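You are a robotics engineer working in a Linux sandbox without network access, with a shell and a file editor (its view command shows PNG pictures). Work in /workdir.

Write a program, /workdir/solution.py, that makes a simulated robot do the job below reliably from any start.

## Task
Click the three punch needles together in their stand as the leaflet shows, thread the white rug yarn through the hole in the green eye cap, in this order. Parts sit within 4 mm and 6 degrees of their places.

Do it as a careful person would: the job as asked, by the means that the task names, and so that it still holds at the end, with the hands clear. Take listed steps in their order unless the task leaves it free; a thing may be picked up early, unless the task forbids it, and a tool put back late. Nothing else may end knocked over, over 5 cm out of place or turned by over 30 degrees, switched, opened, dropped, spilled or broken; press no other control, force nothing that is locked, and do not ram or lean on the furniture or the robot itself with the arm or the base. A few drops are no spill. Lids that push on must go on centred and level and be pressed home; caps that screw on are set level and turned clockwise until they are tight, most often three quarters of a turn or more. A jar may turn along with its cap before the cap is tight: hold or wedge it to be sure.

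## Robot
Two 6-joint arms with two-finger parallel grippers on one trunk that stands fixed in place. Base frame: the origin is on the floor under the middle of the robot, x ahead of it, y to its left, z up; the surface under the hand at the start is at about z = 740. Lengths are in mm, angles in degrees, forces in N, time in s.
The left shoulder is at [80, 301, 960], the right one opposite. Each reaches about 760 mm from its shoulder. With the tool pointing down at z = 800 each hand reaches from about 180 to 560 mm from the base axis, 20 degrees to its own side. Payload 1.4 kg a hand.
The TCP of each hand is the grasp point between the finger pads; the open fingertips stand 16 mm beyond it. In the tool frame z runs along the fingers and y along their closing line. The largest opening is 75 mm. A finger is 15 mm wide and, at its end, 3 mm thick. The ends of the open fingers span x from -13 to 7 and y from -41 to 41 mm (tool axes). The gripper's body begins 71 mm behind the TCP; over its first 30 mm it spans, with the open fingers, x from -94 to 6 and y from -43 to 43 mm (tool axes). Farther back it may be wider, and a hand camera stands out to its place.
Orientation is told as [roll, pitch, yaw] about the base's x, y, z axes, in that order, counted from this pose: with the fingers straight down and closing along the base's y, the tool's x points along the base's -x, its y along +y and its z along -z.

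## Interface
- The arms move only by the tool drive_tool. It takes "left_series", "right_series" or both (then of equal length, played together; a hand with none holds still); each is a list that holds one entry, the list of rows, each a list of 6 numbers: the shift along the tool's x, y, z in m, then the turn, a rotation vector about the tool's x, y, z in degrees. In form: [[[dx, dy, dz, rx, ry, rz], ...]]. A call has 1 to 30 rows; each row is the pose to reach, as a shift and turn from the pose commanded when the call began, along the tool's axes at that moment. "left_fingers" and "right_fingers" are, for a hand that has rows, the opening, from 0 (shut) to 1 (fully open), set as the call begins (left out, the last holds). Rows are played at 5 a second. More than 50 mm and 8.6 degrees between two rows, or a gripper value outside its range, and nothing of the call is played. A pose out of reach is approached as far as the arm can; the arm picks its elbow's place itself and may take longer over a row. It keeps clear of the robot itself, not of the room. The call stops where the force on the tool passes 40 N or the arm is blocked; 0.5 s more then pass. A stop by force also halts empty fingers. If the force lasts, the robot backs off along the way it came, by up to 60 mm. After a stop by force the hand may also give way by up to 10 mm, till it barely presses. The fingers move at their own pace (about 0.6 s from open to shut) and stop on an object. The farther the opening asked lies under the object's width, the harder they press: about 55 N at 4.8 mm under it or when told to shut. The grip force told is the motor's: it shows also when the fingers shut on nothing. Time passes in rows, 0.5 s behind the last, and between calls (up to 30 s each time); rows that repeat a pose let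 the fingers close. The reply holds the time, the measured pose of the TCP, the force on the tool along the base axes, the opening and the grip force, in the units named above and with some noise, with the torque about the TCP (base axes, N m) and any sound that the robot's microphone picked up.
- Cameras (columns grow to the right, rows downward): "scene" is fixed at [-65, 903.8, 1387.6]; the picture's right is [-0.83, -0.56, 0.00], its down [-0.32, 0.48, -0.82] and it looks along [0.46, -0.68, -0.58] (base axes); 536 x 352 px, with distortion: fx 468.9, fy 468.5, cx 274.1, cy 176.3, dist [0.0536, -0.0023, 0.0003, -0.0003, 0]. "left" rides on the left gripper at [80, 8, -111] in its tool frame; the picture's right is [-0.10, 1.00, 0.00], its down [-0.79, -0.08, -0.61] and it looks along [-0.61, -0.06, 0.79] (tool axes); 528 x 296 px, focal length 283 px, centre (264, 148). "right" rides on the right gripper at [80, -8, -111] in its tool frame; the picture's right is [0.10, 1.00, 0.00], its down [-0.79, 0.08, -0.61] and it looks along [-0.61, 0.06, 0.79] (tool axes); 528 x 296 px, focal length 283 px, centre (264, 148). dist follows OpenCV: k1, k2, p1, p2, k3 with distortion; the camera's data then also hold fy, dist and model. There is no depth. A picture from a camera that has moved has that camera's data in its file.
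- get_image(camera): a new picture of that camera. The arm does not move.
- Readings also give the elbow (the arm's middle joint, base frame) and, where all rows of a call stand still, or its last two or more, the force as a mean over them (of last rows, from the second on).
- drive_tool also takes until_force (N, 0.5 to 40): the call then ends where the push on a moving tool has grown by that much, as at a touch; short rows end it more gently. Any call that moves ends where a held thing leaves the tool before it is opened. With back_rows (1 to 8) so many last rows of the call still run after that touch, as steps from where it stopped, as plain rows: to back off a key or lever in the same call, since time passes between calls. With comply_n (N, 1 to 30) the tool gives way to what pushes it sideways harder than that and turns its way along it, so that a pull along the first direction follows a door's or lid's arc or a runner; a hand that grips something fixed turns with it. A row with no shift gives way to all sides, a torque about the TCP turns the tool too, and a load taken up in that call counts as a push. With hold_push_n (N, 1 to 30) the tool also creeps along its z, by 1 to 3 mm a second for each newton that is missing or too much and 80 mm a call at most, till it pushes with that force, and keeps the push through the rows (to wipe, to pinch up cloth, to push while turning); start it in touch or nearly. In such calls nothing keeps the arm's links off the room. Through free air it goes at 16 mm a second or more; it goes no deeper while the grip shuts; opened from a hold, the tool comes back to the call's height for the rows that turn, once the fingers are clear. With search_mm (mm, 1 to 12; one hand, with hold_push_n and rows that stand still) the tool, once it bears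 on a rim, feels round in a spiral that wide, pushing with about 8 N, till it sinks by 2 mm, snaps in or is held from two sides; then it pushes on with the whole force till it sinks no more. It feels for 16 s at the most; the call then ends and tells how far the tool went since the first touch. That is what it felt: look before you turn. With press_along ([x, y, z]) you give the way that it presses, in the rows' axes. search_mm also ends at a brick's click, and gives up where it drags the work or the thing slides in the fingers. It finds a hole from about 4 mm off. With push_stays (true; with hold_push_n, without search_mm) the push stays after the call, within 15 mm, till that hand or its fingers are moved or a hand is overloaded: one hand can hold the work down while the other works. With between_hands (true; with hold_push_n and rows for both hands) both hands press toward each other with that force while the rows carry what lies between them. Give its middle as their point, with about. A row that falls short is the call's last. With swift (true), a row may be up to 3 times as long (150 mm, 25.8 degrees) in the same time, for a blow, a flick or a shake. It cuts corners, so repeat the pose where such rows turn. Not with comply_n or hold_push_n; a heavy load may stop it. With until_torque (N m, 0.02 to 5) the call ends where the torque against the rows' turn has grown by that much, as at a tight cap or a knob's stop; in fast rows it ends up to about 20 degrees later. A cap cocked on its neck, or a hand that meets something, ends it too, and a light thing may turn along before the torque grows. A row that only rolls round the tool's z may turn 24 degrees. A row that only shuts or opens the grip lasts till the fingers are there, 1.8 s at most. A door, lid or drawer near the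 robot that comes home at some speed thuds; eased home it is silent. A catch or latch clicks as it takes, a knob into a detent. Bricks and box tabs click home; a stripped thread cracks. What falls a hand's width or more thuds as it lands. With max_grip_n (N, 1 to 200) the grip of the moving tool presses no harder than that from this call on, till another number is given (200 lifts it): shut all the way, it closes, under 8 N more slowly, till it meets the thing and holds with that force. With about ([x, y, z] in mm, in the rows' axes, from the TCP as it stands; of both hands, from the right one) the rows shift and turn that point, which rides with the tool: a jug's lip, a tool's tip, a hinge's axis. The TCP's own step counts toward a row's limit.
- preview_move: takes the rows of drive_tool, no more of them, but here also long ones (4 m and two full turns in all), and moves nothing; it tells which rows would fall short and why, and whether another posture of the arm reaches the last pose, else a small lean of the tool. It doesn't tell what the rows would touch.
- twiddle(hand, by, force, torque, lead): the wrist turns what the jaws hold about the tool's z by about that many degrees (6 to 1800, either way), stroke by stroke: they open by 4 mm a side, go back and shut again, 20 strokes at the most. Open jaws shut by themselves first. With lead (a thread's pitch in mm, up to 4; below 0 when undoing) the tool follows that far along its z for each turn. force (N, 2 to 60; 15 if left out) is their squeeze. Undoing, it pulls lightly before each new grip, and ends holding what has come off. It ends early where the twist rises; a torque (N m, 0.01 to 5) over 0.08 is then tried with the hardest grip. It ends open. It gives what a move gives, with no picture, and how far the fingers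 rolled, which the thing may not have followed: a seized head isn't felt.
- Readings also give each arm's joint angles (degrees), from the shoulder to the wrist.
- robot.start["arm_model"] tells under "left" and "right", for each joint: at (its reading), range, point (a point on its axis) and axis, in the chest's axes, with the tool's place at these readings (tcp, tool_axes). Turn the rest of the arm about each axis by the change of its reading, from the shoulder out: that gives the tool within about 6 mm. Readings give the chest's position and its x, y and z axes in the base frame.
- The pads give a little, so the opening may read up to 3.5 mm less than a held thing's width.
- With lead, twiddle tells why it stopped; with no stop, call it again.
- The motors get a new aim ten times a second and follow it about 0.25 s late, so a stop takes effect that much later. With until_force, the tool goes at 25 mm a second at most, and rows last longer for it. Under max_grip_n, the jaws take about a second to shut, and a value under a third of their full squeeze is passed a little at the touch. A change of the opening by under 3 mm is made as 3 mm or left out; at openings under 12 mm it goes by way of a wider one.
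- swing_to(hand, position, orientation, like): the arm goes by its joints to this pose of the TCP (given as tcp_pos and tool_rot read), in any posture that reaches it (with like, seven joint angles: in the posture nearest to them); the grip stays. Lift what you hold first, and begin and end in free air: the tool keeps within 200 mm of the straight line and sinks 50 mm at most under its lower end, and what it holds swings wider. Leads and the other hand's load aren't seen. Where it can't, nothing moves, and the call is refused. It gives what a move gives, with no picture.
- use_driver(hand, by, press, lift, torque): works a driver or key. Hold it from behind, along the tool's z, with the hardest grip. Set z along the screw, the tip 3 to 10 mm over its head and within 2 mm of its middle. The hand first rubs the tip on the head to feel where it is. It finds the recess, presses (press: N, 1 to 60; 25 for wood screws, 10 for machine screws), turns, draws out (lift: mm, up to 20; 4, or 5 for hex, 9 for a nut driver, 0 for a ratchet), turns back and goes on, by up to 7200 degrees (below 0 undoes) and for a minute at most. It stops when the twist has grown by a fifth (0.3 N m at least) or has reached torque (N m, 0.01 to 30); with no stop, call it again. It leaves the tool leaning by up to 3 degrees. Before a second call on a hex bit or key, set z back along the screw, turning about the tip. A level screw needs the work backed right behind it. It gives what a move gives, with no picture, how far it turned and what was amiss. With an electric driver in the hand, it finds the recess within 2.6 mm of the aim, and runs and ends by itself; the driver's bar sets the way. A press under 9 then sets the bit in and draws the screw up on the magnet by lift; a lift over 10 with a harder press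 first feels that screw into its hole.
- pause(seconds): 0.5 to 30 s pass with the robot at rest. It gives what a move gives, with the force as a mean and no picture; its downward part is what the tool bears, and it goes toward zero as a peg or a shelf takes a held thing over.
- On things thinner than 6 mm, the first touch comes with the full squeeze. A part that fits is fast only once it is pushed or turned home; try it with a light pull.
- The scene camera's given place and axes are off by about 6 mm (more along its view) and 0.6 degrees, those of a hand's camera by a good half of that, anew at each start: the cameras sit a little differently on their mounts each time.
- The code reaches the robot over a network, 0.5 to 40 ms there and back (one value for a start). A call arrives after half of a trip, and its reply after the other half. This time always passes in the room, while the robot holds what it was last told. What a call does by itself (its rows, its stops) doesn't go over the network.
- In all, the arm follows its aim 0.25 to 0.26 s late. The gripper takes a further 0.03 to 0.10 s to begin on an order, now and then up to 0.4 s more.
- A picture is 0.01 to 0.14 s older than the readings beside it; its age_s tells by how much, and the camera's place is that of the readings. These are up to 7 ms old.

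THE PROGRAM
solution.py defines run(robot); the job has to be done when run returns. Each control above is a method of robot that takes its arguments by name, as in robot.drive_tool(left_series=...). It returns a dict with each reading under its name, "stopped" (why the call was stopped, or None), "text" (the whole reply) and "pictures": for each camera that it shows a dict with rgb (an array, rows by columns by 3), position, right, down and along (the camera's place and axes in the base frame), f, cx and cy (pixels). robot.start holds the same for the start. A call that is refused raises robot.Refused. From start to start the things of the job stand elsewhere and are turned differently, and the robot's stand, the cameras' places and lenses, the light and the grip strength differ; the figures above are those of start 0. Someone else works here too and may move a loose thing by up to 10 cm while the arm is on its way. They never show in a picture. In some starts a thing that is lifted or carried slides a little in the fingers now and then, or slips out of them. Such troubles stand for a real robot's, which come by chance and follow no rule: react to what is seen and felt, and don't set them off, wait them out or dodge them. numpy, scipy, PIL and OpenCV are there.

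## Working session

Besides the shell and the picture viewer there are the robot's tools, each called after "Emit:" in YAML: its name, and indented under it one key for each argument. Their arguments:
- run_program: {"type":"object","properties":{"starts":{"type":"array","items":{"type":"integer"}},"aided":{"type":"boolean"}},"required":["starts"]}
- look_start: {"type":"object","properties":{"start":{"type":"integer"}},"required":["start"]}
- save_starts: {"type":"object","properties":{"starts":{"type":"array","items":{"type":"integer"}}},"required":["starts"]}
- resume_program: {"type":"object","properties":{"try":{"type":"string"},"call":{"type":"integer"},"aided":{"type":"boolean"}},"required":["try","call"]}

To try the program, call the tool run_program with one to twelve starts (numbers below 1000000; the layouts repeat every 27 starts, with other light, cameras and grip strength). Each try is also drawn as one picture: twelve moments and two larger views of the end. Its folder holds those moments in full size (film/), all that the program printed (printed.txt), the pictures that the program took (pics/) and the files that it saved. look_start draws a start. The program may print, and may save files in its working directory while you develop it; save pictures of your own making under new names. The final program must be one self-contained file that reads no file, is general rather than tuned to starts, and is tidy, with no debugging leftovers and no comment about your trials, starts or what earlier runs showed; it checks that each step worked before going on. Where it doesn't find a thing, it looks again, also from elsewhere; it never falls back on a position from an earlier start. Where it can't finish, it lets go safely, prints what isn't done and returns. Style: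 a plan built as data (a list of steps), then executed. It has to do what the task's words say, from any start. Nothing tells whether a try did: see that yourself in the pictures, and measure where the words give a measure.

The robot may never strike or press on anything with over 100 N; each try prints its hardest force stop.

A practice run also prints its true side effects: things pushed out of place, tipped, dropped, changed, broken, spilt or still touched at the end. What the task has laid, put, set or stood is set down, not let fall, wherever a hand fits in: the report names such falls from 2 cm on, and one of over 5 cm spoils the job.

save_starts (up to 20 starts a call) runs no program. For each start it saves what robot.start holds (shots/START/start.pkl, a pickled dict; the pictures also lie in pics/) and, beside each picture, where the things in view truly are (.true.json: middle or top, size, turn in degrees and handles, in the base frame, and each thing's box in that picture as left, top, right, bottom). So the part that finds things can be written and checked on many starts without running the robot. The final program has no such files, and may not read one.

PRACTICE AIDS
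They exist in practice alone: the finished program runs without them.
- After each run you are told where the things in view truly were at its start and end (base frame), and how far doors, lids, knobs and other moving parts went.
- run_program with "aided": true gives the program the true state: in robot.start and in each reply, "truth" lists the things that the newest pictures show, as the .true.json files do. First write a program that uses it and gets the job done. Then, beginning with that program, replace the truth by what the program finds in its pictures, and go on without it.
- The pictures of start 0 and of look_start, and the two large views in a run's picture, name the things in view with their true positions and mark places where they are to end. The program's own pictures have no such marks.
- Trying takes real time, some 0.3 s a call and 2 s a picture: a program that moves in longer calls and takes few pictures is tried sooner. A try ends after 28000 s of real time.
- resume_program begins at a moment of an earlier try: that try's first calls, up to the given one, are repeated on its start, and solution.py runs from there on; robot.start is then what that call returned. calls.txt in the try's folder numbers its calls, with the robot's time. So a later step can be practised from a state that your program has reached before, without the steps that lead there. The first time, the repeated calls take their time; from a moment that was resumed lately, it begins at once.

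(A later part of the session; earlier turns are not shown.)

```bash
cd /workdir; cat src/p0* src/p1* src/p2*
```

```text
"""Click three punch needles together in their stand and thread the green one."""

import itertools
import math
from contextlib import contextmanager
from dataclasses import dataclass, replace

import cv2
import numpy as np
from scipy import ndimage
from scipy.linalg import block_diag
from scipy.sparse.csgraph import dijkstra
from scipy.spatial import ConvexHull
from scipy.spatial.transform import Rotation
# ---------------------------------------------------------------- geometry

TABLE = 740.0
UP = np.array([0.0, 0.0, 1.0])
HANDS = ("left", "right")
SIDE = {"left": 1, "right": -1}
OTHER = {"left": "right", "right": "left"}
TOOL_DOWN = np.diag([-1.0, 1.0, -1.0])
JOINT_LOW = np.array([-148.0, -88, 2, -88, 2, -118])
JOINT_HIGH = np.array([173.0, 118, 175, 88, 178, 118])
UPPER_ARM, FOREARM, WRIST_DROP = 264.0, np.array([245.0, 0, 60]), 74.0
WRIST_TO_TCP = np.array([44.0, 0, 166.3])


def unit(v):
    v = np.asarray(v, float)
    return v / np.maximum(np.linalg.norm(v, axis=-1, keepdims=True), 1e-12)


def norm(v):
    return np.linalg.norm(v, axis=-1)


def wrap(angle, period=360.0):
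    return (angle + period / 2) % period - period / 2


def about(axis, degrees):
    """Rotation matrices about the base's x (0), y (1) or z (2)."""
    a = np.radians(np.asarray(degrees, float))
    i, j = (axis + 1) % 3, (axis + 2) % 3
    R = np.zeros(a.shape + (3, 3))
    R[..., axis, axis] = 1
    R[..., i, i] = R[..., j, j] = np.cos(a)
    R[..., j, i] = np.sin(a)
    R[..., i, j] = -np.sin(a)
    return R


def turn(rotvec):
    """Rotation matrices of rotation vectors in degrees."""
    v = np.radians(rotvec)
    angle = norm(v)[..., None, None] + 1e-12
    K = np.cross(np.eye(3), v[..., None, :]) / angle
    return np.eye(3) + np.sin(angle) * K + (1 - np.cos(angle)) * (K @ K)


def turn_of(R):
    flat = Rotation.from_matrix(R.reshape(-1, 3, 3)).as_rotvec()
    return np.degrees(flat).reshape(R.shape[:-1])


def turn_onto(a, b):
    """The shortest rotation that takes direction a to direction b."""
    a, b = unit(a), unit(b)
    axis = np.cross(a, b)
    return turn(unit(axis) * math.degrees(math.atan2(norm(axis), a @ b)))


def angle_between(a, b):
    return np.degrees(np.arccos(np.clip(np.sum(unit(a) * unit(b), -1), -1, 1)))


def heading(degrees):
    a = np.radians(degrees)
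    return np.stack([np.cos(a), np.sin(a), np.zeros_like(a)], -1)


def bearing(v):
    return np.degrees(np.arctan2(v[..., 1], v[..., 0]))


def frame_along(axis):
    """Rotations whose z is the given axis and whose x is level."""
    z = unit(axis)
    x = unit(np.cross(UP, z + [0, -1e-9, 0]))
    return np.stack([x, np.cross(z, x), z], -1)


def pose(R, p):
    R, p = np.asarray(R, float), np.asarray(p, float)
    T = np.zeros(np.broadcast_shapes(R.shape[:-2], p.shape[:-1]) + (4, 4))
    T[..., :3, :3], T[..., :3, 3], T[..., 3, 3] = R, p, 1
    return T


def rot(T):
    return T[..., :3, :3]


def pos(T):
    return T[..., :3, 3]


def spin(R, v):
    return (R @ np.asarray(v, float)[..., None])[..., 0]


def inverse(T):
    Rt = np.swapaxes(rot(T), -1, -2)
    return pose(Rt, -spin(Rt, pos(T)))


def carry(T, points):
    """Points (n, 3) or a point (3,) taken through one pose or a stack of them."""
    points = np.asarray(points, float)
    if points.ndim == 1:
        return spin(rot(T), points) + pos(T)
    return points @ np.swapaxes(rot(T), -1, -2) + pos(T)[..., None, :]


def shifted(T, v):
    return pose(rot(T), pos(T) + v)


def rolled(place, degrees):
    return place @ pose(about(2, degrees), np.zeros(3))


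def nudge(v):
    """The pose of a six-vector: shift in mm, rotation vector in degrees."""
    v = np.asarray(v, float)
    return pose(turn(v[..., 3:]), v[..., :3])


def offset_of(reference, T):
    """The six-vector that nudges reference into T."""
    D = inverse(reference) @ T
    return np.concatenate([pos(D), turn_of(rot(D))], -1)


def both_ways(*values):
    return tuple(sorted({*values, *(-value for value in values)}))


def at(x=0.0, y=0.0, z=0.0):
    return pose(np.eye(3), [x, y, z])


def blend(A, B, fractions):
    """Poses on the straight way from A to B."""
    f = np.asarray(fractions, float)[:, None]
    return pose(rot(A) @ turn(f * turn_of(rot(A).T @ rot(B))), pos(A) + f * (pos(B) - pos(A)))


def told_rotation(roll_pitch_yaw):
    return Rotation.from_euler("xyz", roll_pitch_yaw, degrees=True).as_matrix() @ TOOL_DOWN


def arm_base(hand):
    return np.array([60.0, 300.0 * SIDE[hand], 960.0])


def arm_chain(hand, q):
    """Shoulder, elbow, wrist pitch joint, wrist centre, wrist frame and tool pose."""
    q, s = np.asarray(q, float), SIDE[hand]
    plane = about(2, -s * q[..., 0])
    shoulder = arm_base(hand) + spin(plane, [20.0, 0, 0])
    elbow = shoulder + spin(plane @ about(1, q[..., 1]), UPPER_ARM * UP)
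    pitch = elbow + spin(plane @ about(1, q[..., 1] + q[..., 2] - 90), FOREARM)
    link = plane @ about(1, q[..., 1] + q[..., 2] + q[..., 3] - 180)
    wrist = pitch - spin(link, WRIST_DROP * UP)
    R = link @ about(0, s * (q[..., 4] - 90)) @ about(2, s * q[..., 5]) @ TOOL_DOWN
    return shoulder, elbow, pitch, wrist, link, pose(R, wrist + spin(R, WRIST_TO_TCP))


def forward(hand, q):
    return arm_chain(hand, q)[-1]


def jacobian(hand, q):
    """Tool shift (m) and turn (rad) in base axes for each radian of each joint."""
    T, moved = forward(hand, q), forward(hand, q + 0.01 * np.eye(6))
    change = np.hstack([(pos(moved) - pos(T)) / 1000, np.radians(turn_of(rot(moved) @ rot(T).T))])
    return change.T / np.radians(0.01)


def weight_torques(hand, q):
    """The torque of the arm's own weight on each joint, N m."""
    shoulder, elbow, pitch, wrist, link, tool = arm_chain(hand, q)
    masses = [(1.47, (shoulder + elbow) / 2), (0.98, (elbow + pitch) / 2),
              (0.47, (pitch + wrist) / 2 + 20 * link[..., :, 0]), (0.4, wrist), (0.7, carry(tool, [-40, 0, -100]))]
    axes = [link[..., :, 1]] * 3 + [SIDE[hand] * link[..., :, 0], -SIDE[hand] * tool[..., :3, 2]]
    torques = [np.zeros(np.shape(q)[:-1])]
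    for j, (axis, origin) in enumerate(zip(axes, (shoulder, elbow, pitch, wrist, wrist))):
        lever = sum(mass * (place - origin) for mass, place in masses[j:])
        torques.append(9.81e-3 * (axis[..., 1] * lever[..., 0] - axis[..., 0] * lever[..., 1]))
    return np.stack(torques, -1)


def solve_joints(hand, T):
    """Joint angles for tool poses, elbow up; NaN where the pose is out of reach."""
    s = SIDE[hand]
    w = pos(T) - spin(rot(T), WRIST_TO_TCP) - arm_base(hand)
    azimuth = bearing(w)
    M = about(2, -azimuth) @ rot(T) @ TOOL_DOWN
    pitch = np.arctan2(M[..., 0, 2], M[..., 2, 2])
    pitch = np.where(pitch > 2.2, pitch - 2 * np.pi, pitch)
    side = np.degrees(-np.arcsin(np.clip(M[..., 1, 2], -1, 1)))
    roll = np.degrees(np.arctan2(M[..., 1, 0], M[..., 1, 1]))
    out = np.hypot(w[..., 0], w[..., 1]) - 20 + WRIST_DROP * np.sin(pitch)
    high = w[..., 2] + WRIST_DROP * np.cos(pitch)
    fore = norm(FOREARM)
    c = (out**2 + high**2 - UPPER_ARM**2 - fore**2) / (2 * UPPER_ARM * fore)
    bend = np.arccos(np.where(np.abs(c) <= 1, c, np.nan))
    q2 = np.degrees(np.arctan2(out, high) - np.arctan2(fore * np.sin(bend), UPPER_ARM + fore * np.cos(bend)))
    q3 = np.degrees(bend + math.atan2(FOREARM[2], FOREARM[0]))
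    return np.stack([-s * azimuth, q2, q3, np.degrees(pitch) + 180 - q2 - q3, 90 + s * side, s * roll], -1)


def joint_room(q):
    """Degrees left to the nearest joint limit or to a stretched or folded wrist or elbow."""
    low = np.maximum(JOINT_LOW, [-110, -60, 27, -88, 8, -118])
    high = np.minimum(JOINT_HIGH, [110, 118, 170, 88, 172, 118])
    return np.nan_to_num(np.minimum((q - low) * [1, 1, 0.5, 1, 1, 1], high - q).min(-1), nan=-99.0)
# ---------------------------------------------------------------- clearance

@dataclass
class Box:
    place: np.ndarray
    size: np.ndarray

    def distance(self, points):
        d = np.abs((points - pos(self.place)) @ rot(self.place)) - np.asarray(self.size) / 2
        return norm(np.maximum(d, 0)) + np.minimum(d.max(-1), 0)

    def bounds(self):
        return pos(self.place), norm(np.asarray(self.size)) / 2

    def hides(self, eyes, points):
        """Whether it stands between each of some eyes and each of some points."""
        eyes, points = carry(inverse(self.place), eyes)[:, None], carry(inverse(self.place), points)
        near, far = ((side * self.size - eyes) / (points - eyes + 1e-9) for side in (-0.5, 0.5))
        return np.minimum(near, far).max(-1) < np.minimum(np.maximum(near, far).min(-1), 1)


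@dataclass
class Rod:
    start: np.ndarray
    end: np.ndarray
    radius: float

    def distance(self, points):
        along = self.end - self.start
        t = np.clip((points - self.start) @ along / max(along @ along, 1e-9), 0, 1)
        return norm(points - self.start - t[..., None] * along) - self.radius

    def bounds(self):
        return (self.start + self.end) / 2, norm(self.end - self.start) / 2 + self.radius


@dataclass
class Lathe:
    """A stack of cylinders (low, high, radius) about the z of its place."""
    place: np.ndarray
    stages: np.ndarray

    def distance(self, points):
        local = (points - pos(self.place)) @ rot(self.place)
        low, high, radius = self.stages.T
        out = np.hypot(local[..., :1], local[..., 1:2]) - radius
        along = np.maximum(low - local[..., 2:], local[..., 2:] - high)
        return (np.hypot(np.maximum(out, 0), np.maximum(along, 0)) + np.minimum(np.maximum(out, along), 0)).min(-1)

    def bounds(self):
        return pos(self.place), math.hypot(np.abs(self.stages[:, :2]).max(), self.stages[:, 2].max())


FINGER_SECTIONS = (  # z, least and greatest x, thickness
    (15.2, -8.3, 5.8, 2.6), (9, -12.5, 6.3, 3.4), (1, -18, 6.8, 4.4), (-7, -23, 7.3, 5.4), (-15, -28, 7.6, 6.5),
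    (-26, -36, 7.6, 11.3), (-40, -46, 7.6, 17.3), (-52, -66, 7.6, 22), (-62, -94, 7.6, 23))


def gripper_balls(hand, gap):
    """Balls (x, y, z, radius) that outline the gripper in its tool frame."""
    balls = []
    for z, back, front, thick in FINGER_SECTIONS:
        for x in np.linspace(back, front, 2 + int((front - back) / (10 if z > -20 else 20))):
            balls += [(x, s * (gap / 2 + y), z, 0) for s in (-1, 1) for y in (0, thick)]
    for x, y in itertools.product((-82, -57, -31, -6), (-31, -10, 10, 31)):
        balls += [(x, y, -74, 13), (x, y, -88, 13)]
    balls += [(-44, 0, z, 31) for z in (-115, -145, -175)]
    balls += [(x, 8 * SIDE[hand], -115, 7) for x in (0, 20, 40, 60)]
    balls += [(88, 8 * SIDE[hand], -121, 22)]
    return np.array(balls, float)


def link_balls(hand, q):
    """Centres and radii of balls that outline the arm's links, from the wrist to the shoulder."""
    shoulder, elbow, pitch, wrist, link, _ = arm_chain(hand, q)
    centres = [wrist + spin(link, [x, 0, 0]) for x in (45.0, 75.0)] + [wrist, (wrist + pitch) / 2, pitch]
    centres += [pitch + f * (elbow - pitch) for f in (0.2, 0.4, 0.6, 0.8, 1)]
    centres += [shoulder + f * (elbow - shoulder) for f in (0.75, 0.5)]
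    return np.stack(centres, -2), np.array([42.0, 42, 38, 38, 46, 42, 42, 44, 50, 60, 45, 45])


def arm_shapes(hand, q, tool, gap):
    """An arm as an obstacle to the other one."""
    shoulder, elbow, pitch, wrist, link, _ = arm_chain(hand, q)
    camera = carry(tool, [88, 8 * SIDE[hand], -121])
    return [Rod(shoulder, elbow, 55), Rod(elbow, pitch, 56), Rod(pitch, wrist, 46),
            Rod(wrist, wrist + spin(link, [70.0, 0, 0]), 46), Rod(wrist, carry(tool, [-44, 0, -120]), 33),
            Rod(carry(tool, [-20, 0, -115]), camera, 8), Rod(camera, camera, 22)] + finger_boxes(tool, gap)


def finger_boxes(tool, gap):
    boxes = [Box(tool @ at(-44, 0, -80), np.array([100, max(86, gap + 46), 38]))]
    for (z0, *_), (z1, back, front, thick) in zip(FINGER_SECTIONS, FINGER_SECTIONS[1:]):
        size = np.array([front - back, gap + 2 * thick, z0 - z1])
        boxes.append(Box(tool @ at((back + front) / 2, 0, (z0 + z1) / 2), size))
    return boxes


TRUNK = [Box(at(z=817), np.array([320.0, 870, 66])), Rod(np.array([-45.0, 0, 850]), np.array([-45.0, 0, 1600]), 35),
         *(Rod(arm_base(hand) - 120 * UP, arm_base(hand), 50) for hand in HANDS)]


def clearance(points, radii, obstacles, reach=60.0):
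    """Distance of each ball to the obstacles, up to reach."""
    flat = points.reshape(-1, 3)
    room, sizes = np.full(len(flat), float(reach)), np.resize(radii, len(flat))
    squares = np.sum(flat**2, -1)
    for shape in obstacles:
        centre, size = shape.bounds()
        near = squares - 2 * flat @ centre + centre @ centre < (size + reach + sizes) ** 2
        if near.any():
            room[near] = np.minimum(room[near], shape.distance(flat[near]) - sizes[near])
    return room.reshape(points.shape[:-1])


def body_room(hand, q, balls):
    """How far an arm with these balls at its hand stays from the robot's trunk and its own upper arm."""
    shoulder, elbow, *_, tool = arm_chain(hand, q)
    links, radii = link_balls(hand, q)
    balls = balls[(balls[:, 3] > 0) | (np.arange(len(balls)) % 5 == 0)]
    points, radii = np.concatenate([carry(tool, balls[:, :3]), links[..., :-2, :]], -2), np.append(balls[:, 3], radii[:-2])
    way, along = (points - shoulder[..., None, :])[..., :-6, :], unit(elbow - shoulder)[..., None, :]
    beside = norm(way - np.clip(np.sum(way * along, -1, keepdims=True), 0, UPPER_ARM) * along) - radii[:-6] - 55
    return np.minimum(clearance(points, radii, TRUNK, 45).min(-1), beside.min(-1))
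```

```bash
cd /workdir; cat src/p4* src/p5* src/p6*
```

```text
# ---------------------------------------------------------------- the things of the job

STAND_SIZE = np.array([240.0, 90.0, 46.0])
STAND_TOP = TABLE + STAND_SIZE[2]
BLOCK_SIZE = np.array([160.0, 48.0, 40.0])
HOLES = {"red": (-75.0, 8.0), "blue": (0.0, 8.0), "green": (75.0, 8.0)}
NEEDLE = {"red": 27.0, "blue": 31.0, "green": 34.0}
KINDS = ("point", "handle", "cap")
EYE_CENTRE, EYE_RADIUS = 13.0, 5.5
EYED = "green cap"


@dataclass
class Thing:
    """A rigid thing: what the cameras look for and the room it takes; its z is up when assembled."""
    name: str
    kind: str
    colour: str
    drums: list
    stages: np.ndarray = None

    def shape(self, place):
        if self.stages is None:
            return Box(place @ at(z=-STAND_SIZE[2] / 2), STAND_SIZE)
        return Lathe(place, self.stages)

    def middles(self):
        return np.array([(*drum.at, (drum.low + drum.high) / 2) for drum in self.drums])

    def trace(self, picture, place, span, shapes=()):
        own = [] if self.stages is None else [Lathe(place, self.stages + [0.4, -0.4, -0.8])]
        return Edges(picture, place, self.drums, span, [*shapes, *own])

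    def lowest(self, place):
        """The height of its lowest point."""
        rise = place[..., 2, 2, None]
        low, high, radius = self.stages.T
        return place[..., 2, 3] + (np.minimum(low * rise, high * rise) - radius * np.sqrt(1.000001 - rise**2)).min(-1)


def make_part(kind, colour):
    if kind == "point":
        tip = -7 - NEEDLE[colour]
        drums = [Drum(colour, -6.8, 6.8, 7.6), Drum("grey", tip + 2, -8, 1.5, "rod"), Drum("grey", 8, 16, 3, "rod")]
        stages = [(tip, -7, 1.5), (-7, 7, 8), (7, 17, 3)]
    elif kind == "handle":
        drums = [Drum(colour, -6.5, 9.5, 9.8, "band"), Drum(colour, -36.5, -32.3, 14.4, "band", slants=(48, 180))]
        stages = [(-45, -40, 7), (-40, -36.5, 11), (-36.5, -32.3, 14.4), (-32.3, -26, 11), (-26, -6.5, 8.6),
                  (-6.5, 9.5, 9.8), (9.5, 31, 8.4), (31, 38, 11.5), (38, 45, 5)]
    else:
        drums = [Drum(colour, -6.2, 6.2, 12.1, bevel=1)]
        stages = [(-6.5, 6.5, 12), (6.5, 19.5, 1.5)]
    return Thing(f"{colour} {kind}", kind, colour, drums, np.array(stages, float))


PARTS = {part.name: part for part in (make_part(kind, colour) for kind in KINDS for colour in COLOURS)}
STAND = Thing("stand", "stand", "", [Drum(colour, 0, 0, radius, "disc", HOLES[colour], bare=bare) for colour in COLOURS
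                                     for radius, bare in ((18, False), (9, True))])
THINGS = {"stand": STAND, **PARTS}


def part_balls(part, place):
    """Balls that cover a part."""
    balls = []
    for low, high, radius in part.stages:
        inset = min(radius, (high - low) / 2)
        for z in np.linspace(low + inset, high - inset, 1 + int((high - low) / 7)):
            if radius < 1.6 * inset:
                balls.append((0, 0, z, radius))
            else:
                balls += [(*heading(a)[:2] * (radius - inset), z, inset) for a in range(0, 360, 45)]
    balls = np.array(balls, float)
    return np.column_stack([carry(place, balls[:, :3]), balls[:, 3]])


def eye_roll(picture, place, colour):
    """The roll that turns a cap's x along the hole of its eye; unlike the ring, yarn runs on over the cap's rim."""
    middle, scale = picture.project(carry(place, EYE_CENTRE * UP)), 0.4 * picture.f[0] / norm(picture.local(pos(place)))
    grid = np.stack(np.meshgrid(*[np.arange(-45.0, 46)] * 2), -1)
    rgb = lookup(picture.rgb, middle + scale * grid)
    share = tint(rgb, colour) / (rgb.max(-1) + 25)
    pale = np.clip(1.5 - 1.6 * share / np.percentile(share[norm(grid) < 22], 70), 0, 1).astype(np.float32)
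    rays = heading(np.arange(0, 360, 10))[:, :2] * np.linspace(0, 20, 9)[:, None, None]
    runs = lookup(pale, grid[20:-20, 20:-20] + 45 + rays[:, :, None, None]).min(0)
    yarn = np.max([np.minimum(runs, np.roll(runs, opposite, 0)).max(0) for opposite in (18, 19)], 0)
    steel = (pale[20:-20, 20:-20] - 0.55 - 0.45 * yarn).astype(np.float32)
    ring = EYE_CENTRE * UP + EYE_RADIUS * heading(np.arange(-50.0, 231, 10))[:, [2, 0, 1]]
    ring = np.vstack([ring + [x, 0, 0] for x in (-0.6, 0, 0.6)])
    rolls, shifts = np.arange(-90.0, 90), np.array(list(itertools.product(range(23, 28), repeat=2)))
    scores = lookup(steel, (picture.project(carry(rolled(place, rolls), ring)) - middle) / scale + shifts[:, None, None]).mean(-1)
    return rolls[ndimage.gaussian_filter1d(scores.max(0), 2, mode="wrap").argmax()]
# ---------------------------------------------------------------- estimating where everything is

ARM_ERRORS = {  # mean and spread of what makes a tool lie off its reading
    "base": ((0, 0, -3, 0, -0.9, 0), (12, 5, 5, 0.5, 0.5, 0.5)),
    "zero": ((0, 0, 0, 0, 0, 0), (0.6, 0.6, 0.5, 2.6, 2, 2.6)),
    "bend": ((0, 0.03, 0.04, 0.4, 0.6, 0.07), (0.001, 0.03, 0.03, 0.25, 0.25, 0.1)),
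    "flange": ((0.7, 0.1, -0.5, 0, 0.1, 0), (0.8, 0.6, 0.8, 0.25, 0.25, 0.2)),
    "stretch": ((-2, 0, 0, 0, 0, 0), (4, 0.01, 1.3, 0.01, 0.25, 0.01)),
    "drift": ((0, 0, 0, 0, 0, 0), (0.4, 0.4, 0.4, 0.08, 0.08, 0.08)),
}
SCENE_SPREAD = (8, 8, 12, 0.8, 0.8, 0.8)


class Belief:
    """One Gaussian over the errors of the arms and the scene camera and the places of the things."""

    def __init__(self, scene_told, mounts):
        self.mean, self.cov = np.zeros(0), np.zeros((0, 0))
        self.slots, self.frames, self.mounts = {}, {}, mounts
        self.reset_arms()
        self.put("scene", scene_told, SCENE_SPREAD)

    def reset_arms(self, flange_doubt=0.0):
        for hand, (error, (mean, spread)) in itertools.product(HANDS, ARM_ERRORS.items()):
            self.renew((hand, error), spread, mean)
        for hand in HANDS:
            self.loosen((hand, "flange"), np.repeat([flange_doubt, 0], 3))

    def error(self, hand, kind, x=None):
        return (self.mean if x is None else x)[..., self.slots[hand, kind]]

    def renew(self, key, spread, mean=0.0):
        if key not in self.slots:
            self.slots[key] = slice(len(self.mean), len(self.mean) + 6)
            self.mean, self.cov = np.append(self.mean, np.zeros(6)), block_diag(self.cov, np.eye(6))
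        slot = self.slots[key]
        self.mean[slot] = mean
        self.cov[slot, :] = self.cov[:, slot] = 0
        self.cov[slot, slot] = np.diag(np.square(spread))

    def put(self, name, relative, spread, parent=None):
        """Start afresh on a thing, at a pose in the frame of its parent: the base, a hand or a thing."""
        self.frames[name] = parent, relative
        self.renew(name, spread)

    def loosen(self, key, spread):
        self.cov[self.slots[key], self.slots[key]] += np.diag(np.square(spread))

    def roll(self, name, degrees):
        """Turn the frame of a round thing about its own axis."""
        (parent, relative), slot, R = self.frames[name], self.slots[name], about(2, degrees)
        self.frames[name] = parent, relative @ pose(R, np.zeros(3))
        change = block_diag(R.T, R.T)
        self.mean[slot] = change @ self.mean[slot]
        self.cov[slot, :] = change @ self.cov[slot, :]
        self.cov[:, slot] = self.cov[:, slot] @ change.T

    def travel(self, hand, degrees):
        """An arm's local error fades as it moves on."""
        keep, slot = math.exp(-degrees / 60), self.slots[hand, "drift"]
        self.mean[slot] *= keep
        self.cov[slot, :] *= keep
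        self.cov[:, slot] *= keep
        self.loosen((hand, "drift"), np.multiply(ARM_ERRORS["drift"][1], math.sqrt(1 - keep**2)))

    def tool(self, hand, q, x=None):
        """The true pose of a tool at joint angles q."""
        base, zero, bend, flange, stretch, drift = (self.error(hand, kind, x) for kind in ARM_ERRORS)
        foot, plane = at(*arm_base(hand)), about(2, -SIDE[hand] * q[..., 0])
        bent = forward(hand, q + zero + bend * weight_torques(hand, q))
        tool = foot @ nudge(base) @ inverse(foot) @ bent @ nudge(flange + drift)
        stretch = stretch * np.exp((35 - np.maximum(q[..., 2:3], 28)) / 15)
        return pose(turn(spin(plane, stretch[..., 3:])) @ rot(tool), pos(tool) + spin(plane, stretch[..., :3]))

    def relative(self, name, x=None):
        return self.frames[name][1] @ nudge((self.mean if x is None else x)[..., self.slots[name]])

    def place(self, name, postures, x=None, known=None):
        known = {} if known is None else known
        if name not in known:
            if name in HANDS:
                known[name] = self.tool(name, postures[name], x)
            elif self.frames[name][0] is None:
                known[name] = self.relative(name, x)
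            else:
                known[name] = self.place(self.frames[name][0], postures, x, known) @ self.relative(name, x)
        return known[name]

    def camera(self, picture, x=None, known=None):
        return self.place(picture.camera, picture.postures, x, known) @ self.mounts.get(picture.camera, np.eye(4))

    def trials(self, x):
        return x + 1e-3 * np.vstack([np.zeros(len(x)), np.eye(len(x))])

    def spread_between(self, poses):
        """Covariance of a nudge of the first pose, given the poses of all trial states."""
        J = offset_of(poses[0], poses[1:]).T / 1e-3
        return J @ self.cov @ J.T

    def doubts(self, picture, names):
        """For each thing, the covariance of its pose as seen from the picture's camera."""
        x, known = self.trials(self.mean), {}
        back = inverse(self.camera(picture, x, known))
        return {name: self.spread_between(back @ self.place(name, picture.postures, x, known)) for name in names}

    def absorb(self, views, shake=0.3, rounds=2):
        """Take in pictures with their sightings; shake scales the error that each picture has on its own."""
        size, x = len(self.mean), self.mean.copy()
        prior = np.linalg.inv(self.cov)
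        own = shake * np.array(ARM_ERRORS["drift"][1])
        shakes = np.zeros((len(views), 6))
        for turn_number in range(rounds):
            H, g, eliminated = prior.copy(), prior @ (self.mean - x), []
            for (picture, sightings), now in zip(views, shakes):
                trial, known = self.trials(np.concatenate([x, now])), {}
                back = inverse(self.camera(picture, trial, known) @ nudge(trial[:, size:] * own))
                A, b = block_diag(np.zeros((size, size)), np.eye(6)), np.concatenate([np.zeros(size), -now])
                for name, sighting in sightings.items():
                    r = sighting.residuals(back @ self.place(name, picture.postures, trial, known))
                    J = (r[1:] - r[0]).T / 1e-3
                    weight = 1 / (1 + r[0] @ r[0] / 30) if turn_number > rounds // 2 - 1 else 1.0
                    A, b = A + weight * J.T @ J, b - weight * J.T @ r[0]
                solved = np.linalg.solve(A[size:, size:], np.column_stack([A[size:, :size], b[size:]]))
                H += A[:size, :size] - A[:size, size:] @ solved[:, :size]
                g += b[:size] - A[:size, size:] @ solved[:, size]
                eliminated.append(solved)
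            step = np.linalg.solve(H, g)
            x += step
            shakes += [solved[:, size] - solved[:, :size] @ step for solved in eliminated]
        self.mean, self.cov = x, np.linalg.inv((H + H.T) / 2)
        for (picture, _), now in zip(views, shakes):
            picture.place = self.camera(picture) @ nudge(now * own)
# ---------------------------------------------------------------- moving an arm

DEAD_BAND = np.array([0.25, 0.85, 0.48, 0.46, 0.39, 0.39])  # degrees by which friction holds a joint off its aim
PLAY = np.array([0.19, 0.06, 0.02, 0.04, 0.08, 0.08])  # degrees of slack behind the motor
SCATTER = np.array([0.12, 0.2, 0.15, 0.18, 0.12, 0.12])  # degrees by which a short step of a joint misses
STRICT, LAX = np.array([1, 1, 0.6, 0.7, 0.7, 0.5]), np.array([1, 1, 1, 0.1, 0.1, 0.1])  # weights on shift and turn
STIFFNESS = np.radians([75.0, 75, 75, 15, 11, 11])  # N m for each degree
FULL_GAP = 75.0


class Trouble(Exception):
    """A step did not work out."""


class Arm:
    """Drives one arm along true paths, making up for the friction and slack of its joints."""

    def __init__(self, robot, hand, belief):
        self.robot, self.hand, self.belief = robot, hand, belief
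        self.slack, self.snaps, self.bumps, self.grip = np.zeros(6), 0, [], None
        self.read(robot.start)
        self.aim = self.motor.copy()
        self.opening = self.gap

    def read(self, reply):
        def reading(name):
            return reply[f"{self.hand}_{name}"]

        self.told = pose(told_rotation(reading("tool_rot")), reading("tcp_pos"))
        self.motor = np.delete(reading("joint angles"), 2)
        self.sharpen(self.told)
        self.gap = reading("finger_gap")
        self.force = np.array(reply.get(f"{self.hand}_mean force") or reading("ft_force"))
        self.torque = np.array(reading("ft_torque"))
        self.text = reply["text"]
        self.snaps += "snap" in str(reply.get("heard"))

    def sharpen(self, told):
        """A told pose gives the joint angles more finely than their own readings."""
        exact = solve_joints(self.hand, told)
        if np.all(np.abs(exact - self.motor) < 0.6):
            self.motor = exact

    @property
    def q(self):
        return self.motor - self.slack

    @property
    def tool(self):
        return self.belief.tool(self.hand, self.q)

    def joints_for(self, T, near=None):
        """Joint angles that put the true tool at poses T; NaN where there are none."""
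        q = np.broadcast_to(self.q if near is None else near, T.shape[:-2] + (6,))
        for _ in range(4):
            found = solve_joints(self.hand, T @ inverse(self.belief.tool(self.hand, q)) @ forward(self.hand, q))
            q = np.where(np.isnan(found), q, found)
        return found

    def send(self, aims, **options):
        """Play joint aims as rows, with more between those that lie too far apart."""
        aims = np.vstack([self.aim, aims])
        steps = offset_of(forward(self.hand, aims[:-1]), forward(self.hand, aims[1:]))
        counts = 1 + np.maximum(norm(steps[:, :3]) / 44, norm(steps[:, 3:]) / 7.6).astype(int)
        aims = np.vstack([np.linspace(a, b, count + 1)[1:] for a, b, count in zip(aims, aims[1:], counts)])
        for rows in np.split(aims, range(30, len(aims), 30)):
            before = self.motor
            moves = offset_of(forward(self.hand, self.aim), forward(self.hand, rows)) * [1e-3, 1e-3, 1e-3, 1, 1, 1]
            reply = self.robot.drive_tool(**{f"{self.hand}_series": [moves.tolist()]}, **options)
            self.read(reply)
            self.slack = np.clip(self.slack + self.motor - before, -PLAY, PLAY)
            self.belief.travel(self.hand, np.abs(self.motor - before).sum())
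            self.aim = rows[-1].copy()
            if reply["stopped"] or "out of reach" in self.text:
                self.aim = self.motor.copy()
                self.bumps.append(self.tool)
                raise Trouble(f"the {self.hand} arm stopped short")

    def follow(self, path, free=True, **options):
        """Take the joints through a path, a row for each of its points; free says that it ends in free air."""
        for begin in range(0, len(path), 29):
            lead = np.clip(self.aim - self.q, -DEAD_BAND - PLAY, DEAD_BAND + PLAY)
            turning, run, aims = self.q, np.zeros(6), []
            for q in path[begin:begin + 29]:
                step = np.where(np.abs(q - turning) > 0.03, q - turning, 0)
                lead = np.where(step != 0, np.sign(step) * (DEAD_BAND + PLAY), lead)
                run = np.where(step * run < 0, step, run + step)
                turning = turning + step
                aims.append(turning + lead)
            self.send(np.array(aims + aims[-1:]), **options)
            self.slack = np.where(np.abs(run) > 0.6, np.sign(run) * PLAY, self.slack)
            if begin + 29 >= len(path):
                self.come_to_rest()
            if free and norm(self.force) < 8:
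                off = self.motor + (np.abs(run) > 0.6) * np.sign(run) * DEAD_BAND - self.aim
                usual = np.where(np.abs(run) > 0.6, 0.3, DEAD_BAND + 0.3)
                self.aim += off - np.clip(off, -usual, usual)

    def paced(self, path, pace):
        """Rows along a finely divided joint path, easing in and out; pace is the longest step in mm."""
        tools = forward(self.hand, path)
        steps = offset_of(tools[:-1], tools[1:])
        effort = np.max([norm(steps[:, :3]) / pace, norm(steps[:, 3:]) / min(5.8, 0.4 * pace),
                         np.abs(np.diff(path, axis=0)).max(-1) / 8], 0)
        done = np.concatenate([[0], np.cumsum(effort + 1e-9)])
        count = int(done[-1] + 1.5) + 1
        speed = np.minimum(1, np.minimum(np.arange(count) + 0.8, np.arange(count)[::-1] + 0.8) / 2)
        marks = np.cumsum(speed) / speed.sum() * done[-1]
        return np.column_stack([np.interp(marks, done, angles) for angles in path.T])

    def swing(self, stations, pace=32.0):
        """Go by the joints through the given postures."""
        rows, last = [], self.q
        for q in stations:
            rows.append(self.paced(np.linspace(last, q, 24), pace))
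            last = q
        self.follow(np.vstack(rows))

    def slide(self, *goals, pace=12.0, **options):
        """Take the tool along straight lines through true poses."""
        rows, last = [], self.tool
        for goal in goals:
            path = self.joints_for(blend(last, goal, np.linspace(0, 1, 16)))
            if not joint_room(path[1:]).min() > -1.5:
                raise Trouble(f"the {self.hand} arm cannot reach along that line")
            rows.append(self.paced(path, pace))
            last = goal
        self.follow(np.vstack(rows), **options)

    def miss(self, goal, point):
        """The shift of a point of the tool and the turn, in base axes, that are still missing to a true pose."""
        return np.concatenate([carry(goal, point) - carry(self.tool, point), turn_of(rot(goal) @ rot(self.tool).T)])

    def rates(self, point):
        """Shift of a point of the tool (mm) and turn (degrees) in base axes for a degree of each joint."""
        J = jacobian(self.hand, self.q)
        lever = spin(rot(self.tool), point)
        return np.vstack([np.radians(1000 * J[:3] + np.cross(J[3:].T, lever).T), J[3:]])

    def creep(self, goal, point=(0, 0, 0), weights=STRICT, rows=1):
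        """One short step toward a true pose, by as few joints as will do, since each one that moves adds scatter."""
        J, miss = self.rates(point) * weights[:, None], self.miss(goal, point) * weights
        used = np.array(list(itertools.product((0, 1), repeat=6)))
        steps = np.linalg.pinv(J * used[:, None]) @ miss * used
        step = steps[np.argmin(norm(steps @ J.T - miss) ** 2 + used @ (SCATTER * norm(J.T)) ** 2)]
        way, lead = np.sign(step), self.aim - self.motor
        lead = np.where(way * lead > 0.6 * DEAD_BAND, lead, way * DEAD_BAND)
        taut = np.where(step != 0, self.q + way * PLAY + lead, self.aim)
        if step.any():
            self.send(np.linspace(taut + step, taut, rows)[::-1])

    def settle(self, goal, point=(0, 0, 0), within=0.6, weights=STRICT, give=0.0):
        """Creep on until a point of the tool is where a true pose has it; each try is content with a little less.

        Where the tool bears on something, the pose rises by up to give.
        """
        for allowed in within + 0.07 * np.arange(16):
            if norm(self.miss(goal, point) * weights * [1, 1, 1, 0.6, 0.6, 0.6]) < allowed:
                break
            if give > 0 and self.force[2] > 6:
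                goal, give = shifted(goal, 1.2 * UP), give - 1.2
            self.creep(goal, point, weights)
            if norm(self.force) > 12 and norm(self.miss(goal, point)[:3]) > 2.5:
                self.bumps.append(self.tool)
                raise Trouble(f"something is in the way of the {self.hand} hand")

    def lean(self, force, goal, point):
        """One step toward pressing straight down with a force at a point of the tool, which keeps the goal's attitude."""
        J = self.rates(point)
        torque = np.degrees(J[:3].T @ np.clip(self.force - force * UP, -5, 5)) / 1000
        upright = np.linalg.solve(J, self.miss(goal, point) * [0.3, 0.3, 0, 0.5, 0.5, 0.5])
        aims = np.linspace(self.aim, self.aim + 0.7 * torque / STIFFNESS + upright, 4)
        self.send(aims[[1, 2, 3, 3, 3, 3]])

    def hold_still(self, rows=3, **options):
        self.send(np.tile(self.aim, (rows, 1)), **options)

    def come_to_rest(self):
        """A stretched arm goes on swaying after a move."""
        for _ in range(4 if self.q[2] < 48 else 0):
            before = self.motor
            self.hold_still(2)
            if np.abs(self.motor - before).max() < 0.4:
                break

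    def set_fingers(self, opening):
        if opening != self.opening or abs(self.gap - opening) > 3:
            self.opening = opening
            self.hold_still(1, **{f"{self.hand}_fingers": float(np.clip(opening / FULL_GAP, 0, 1))})
```

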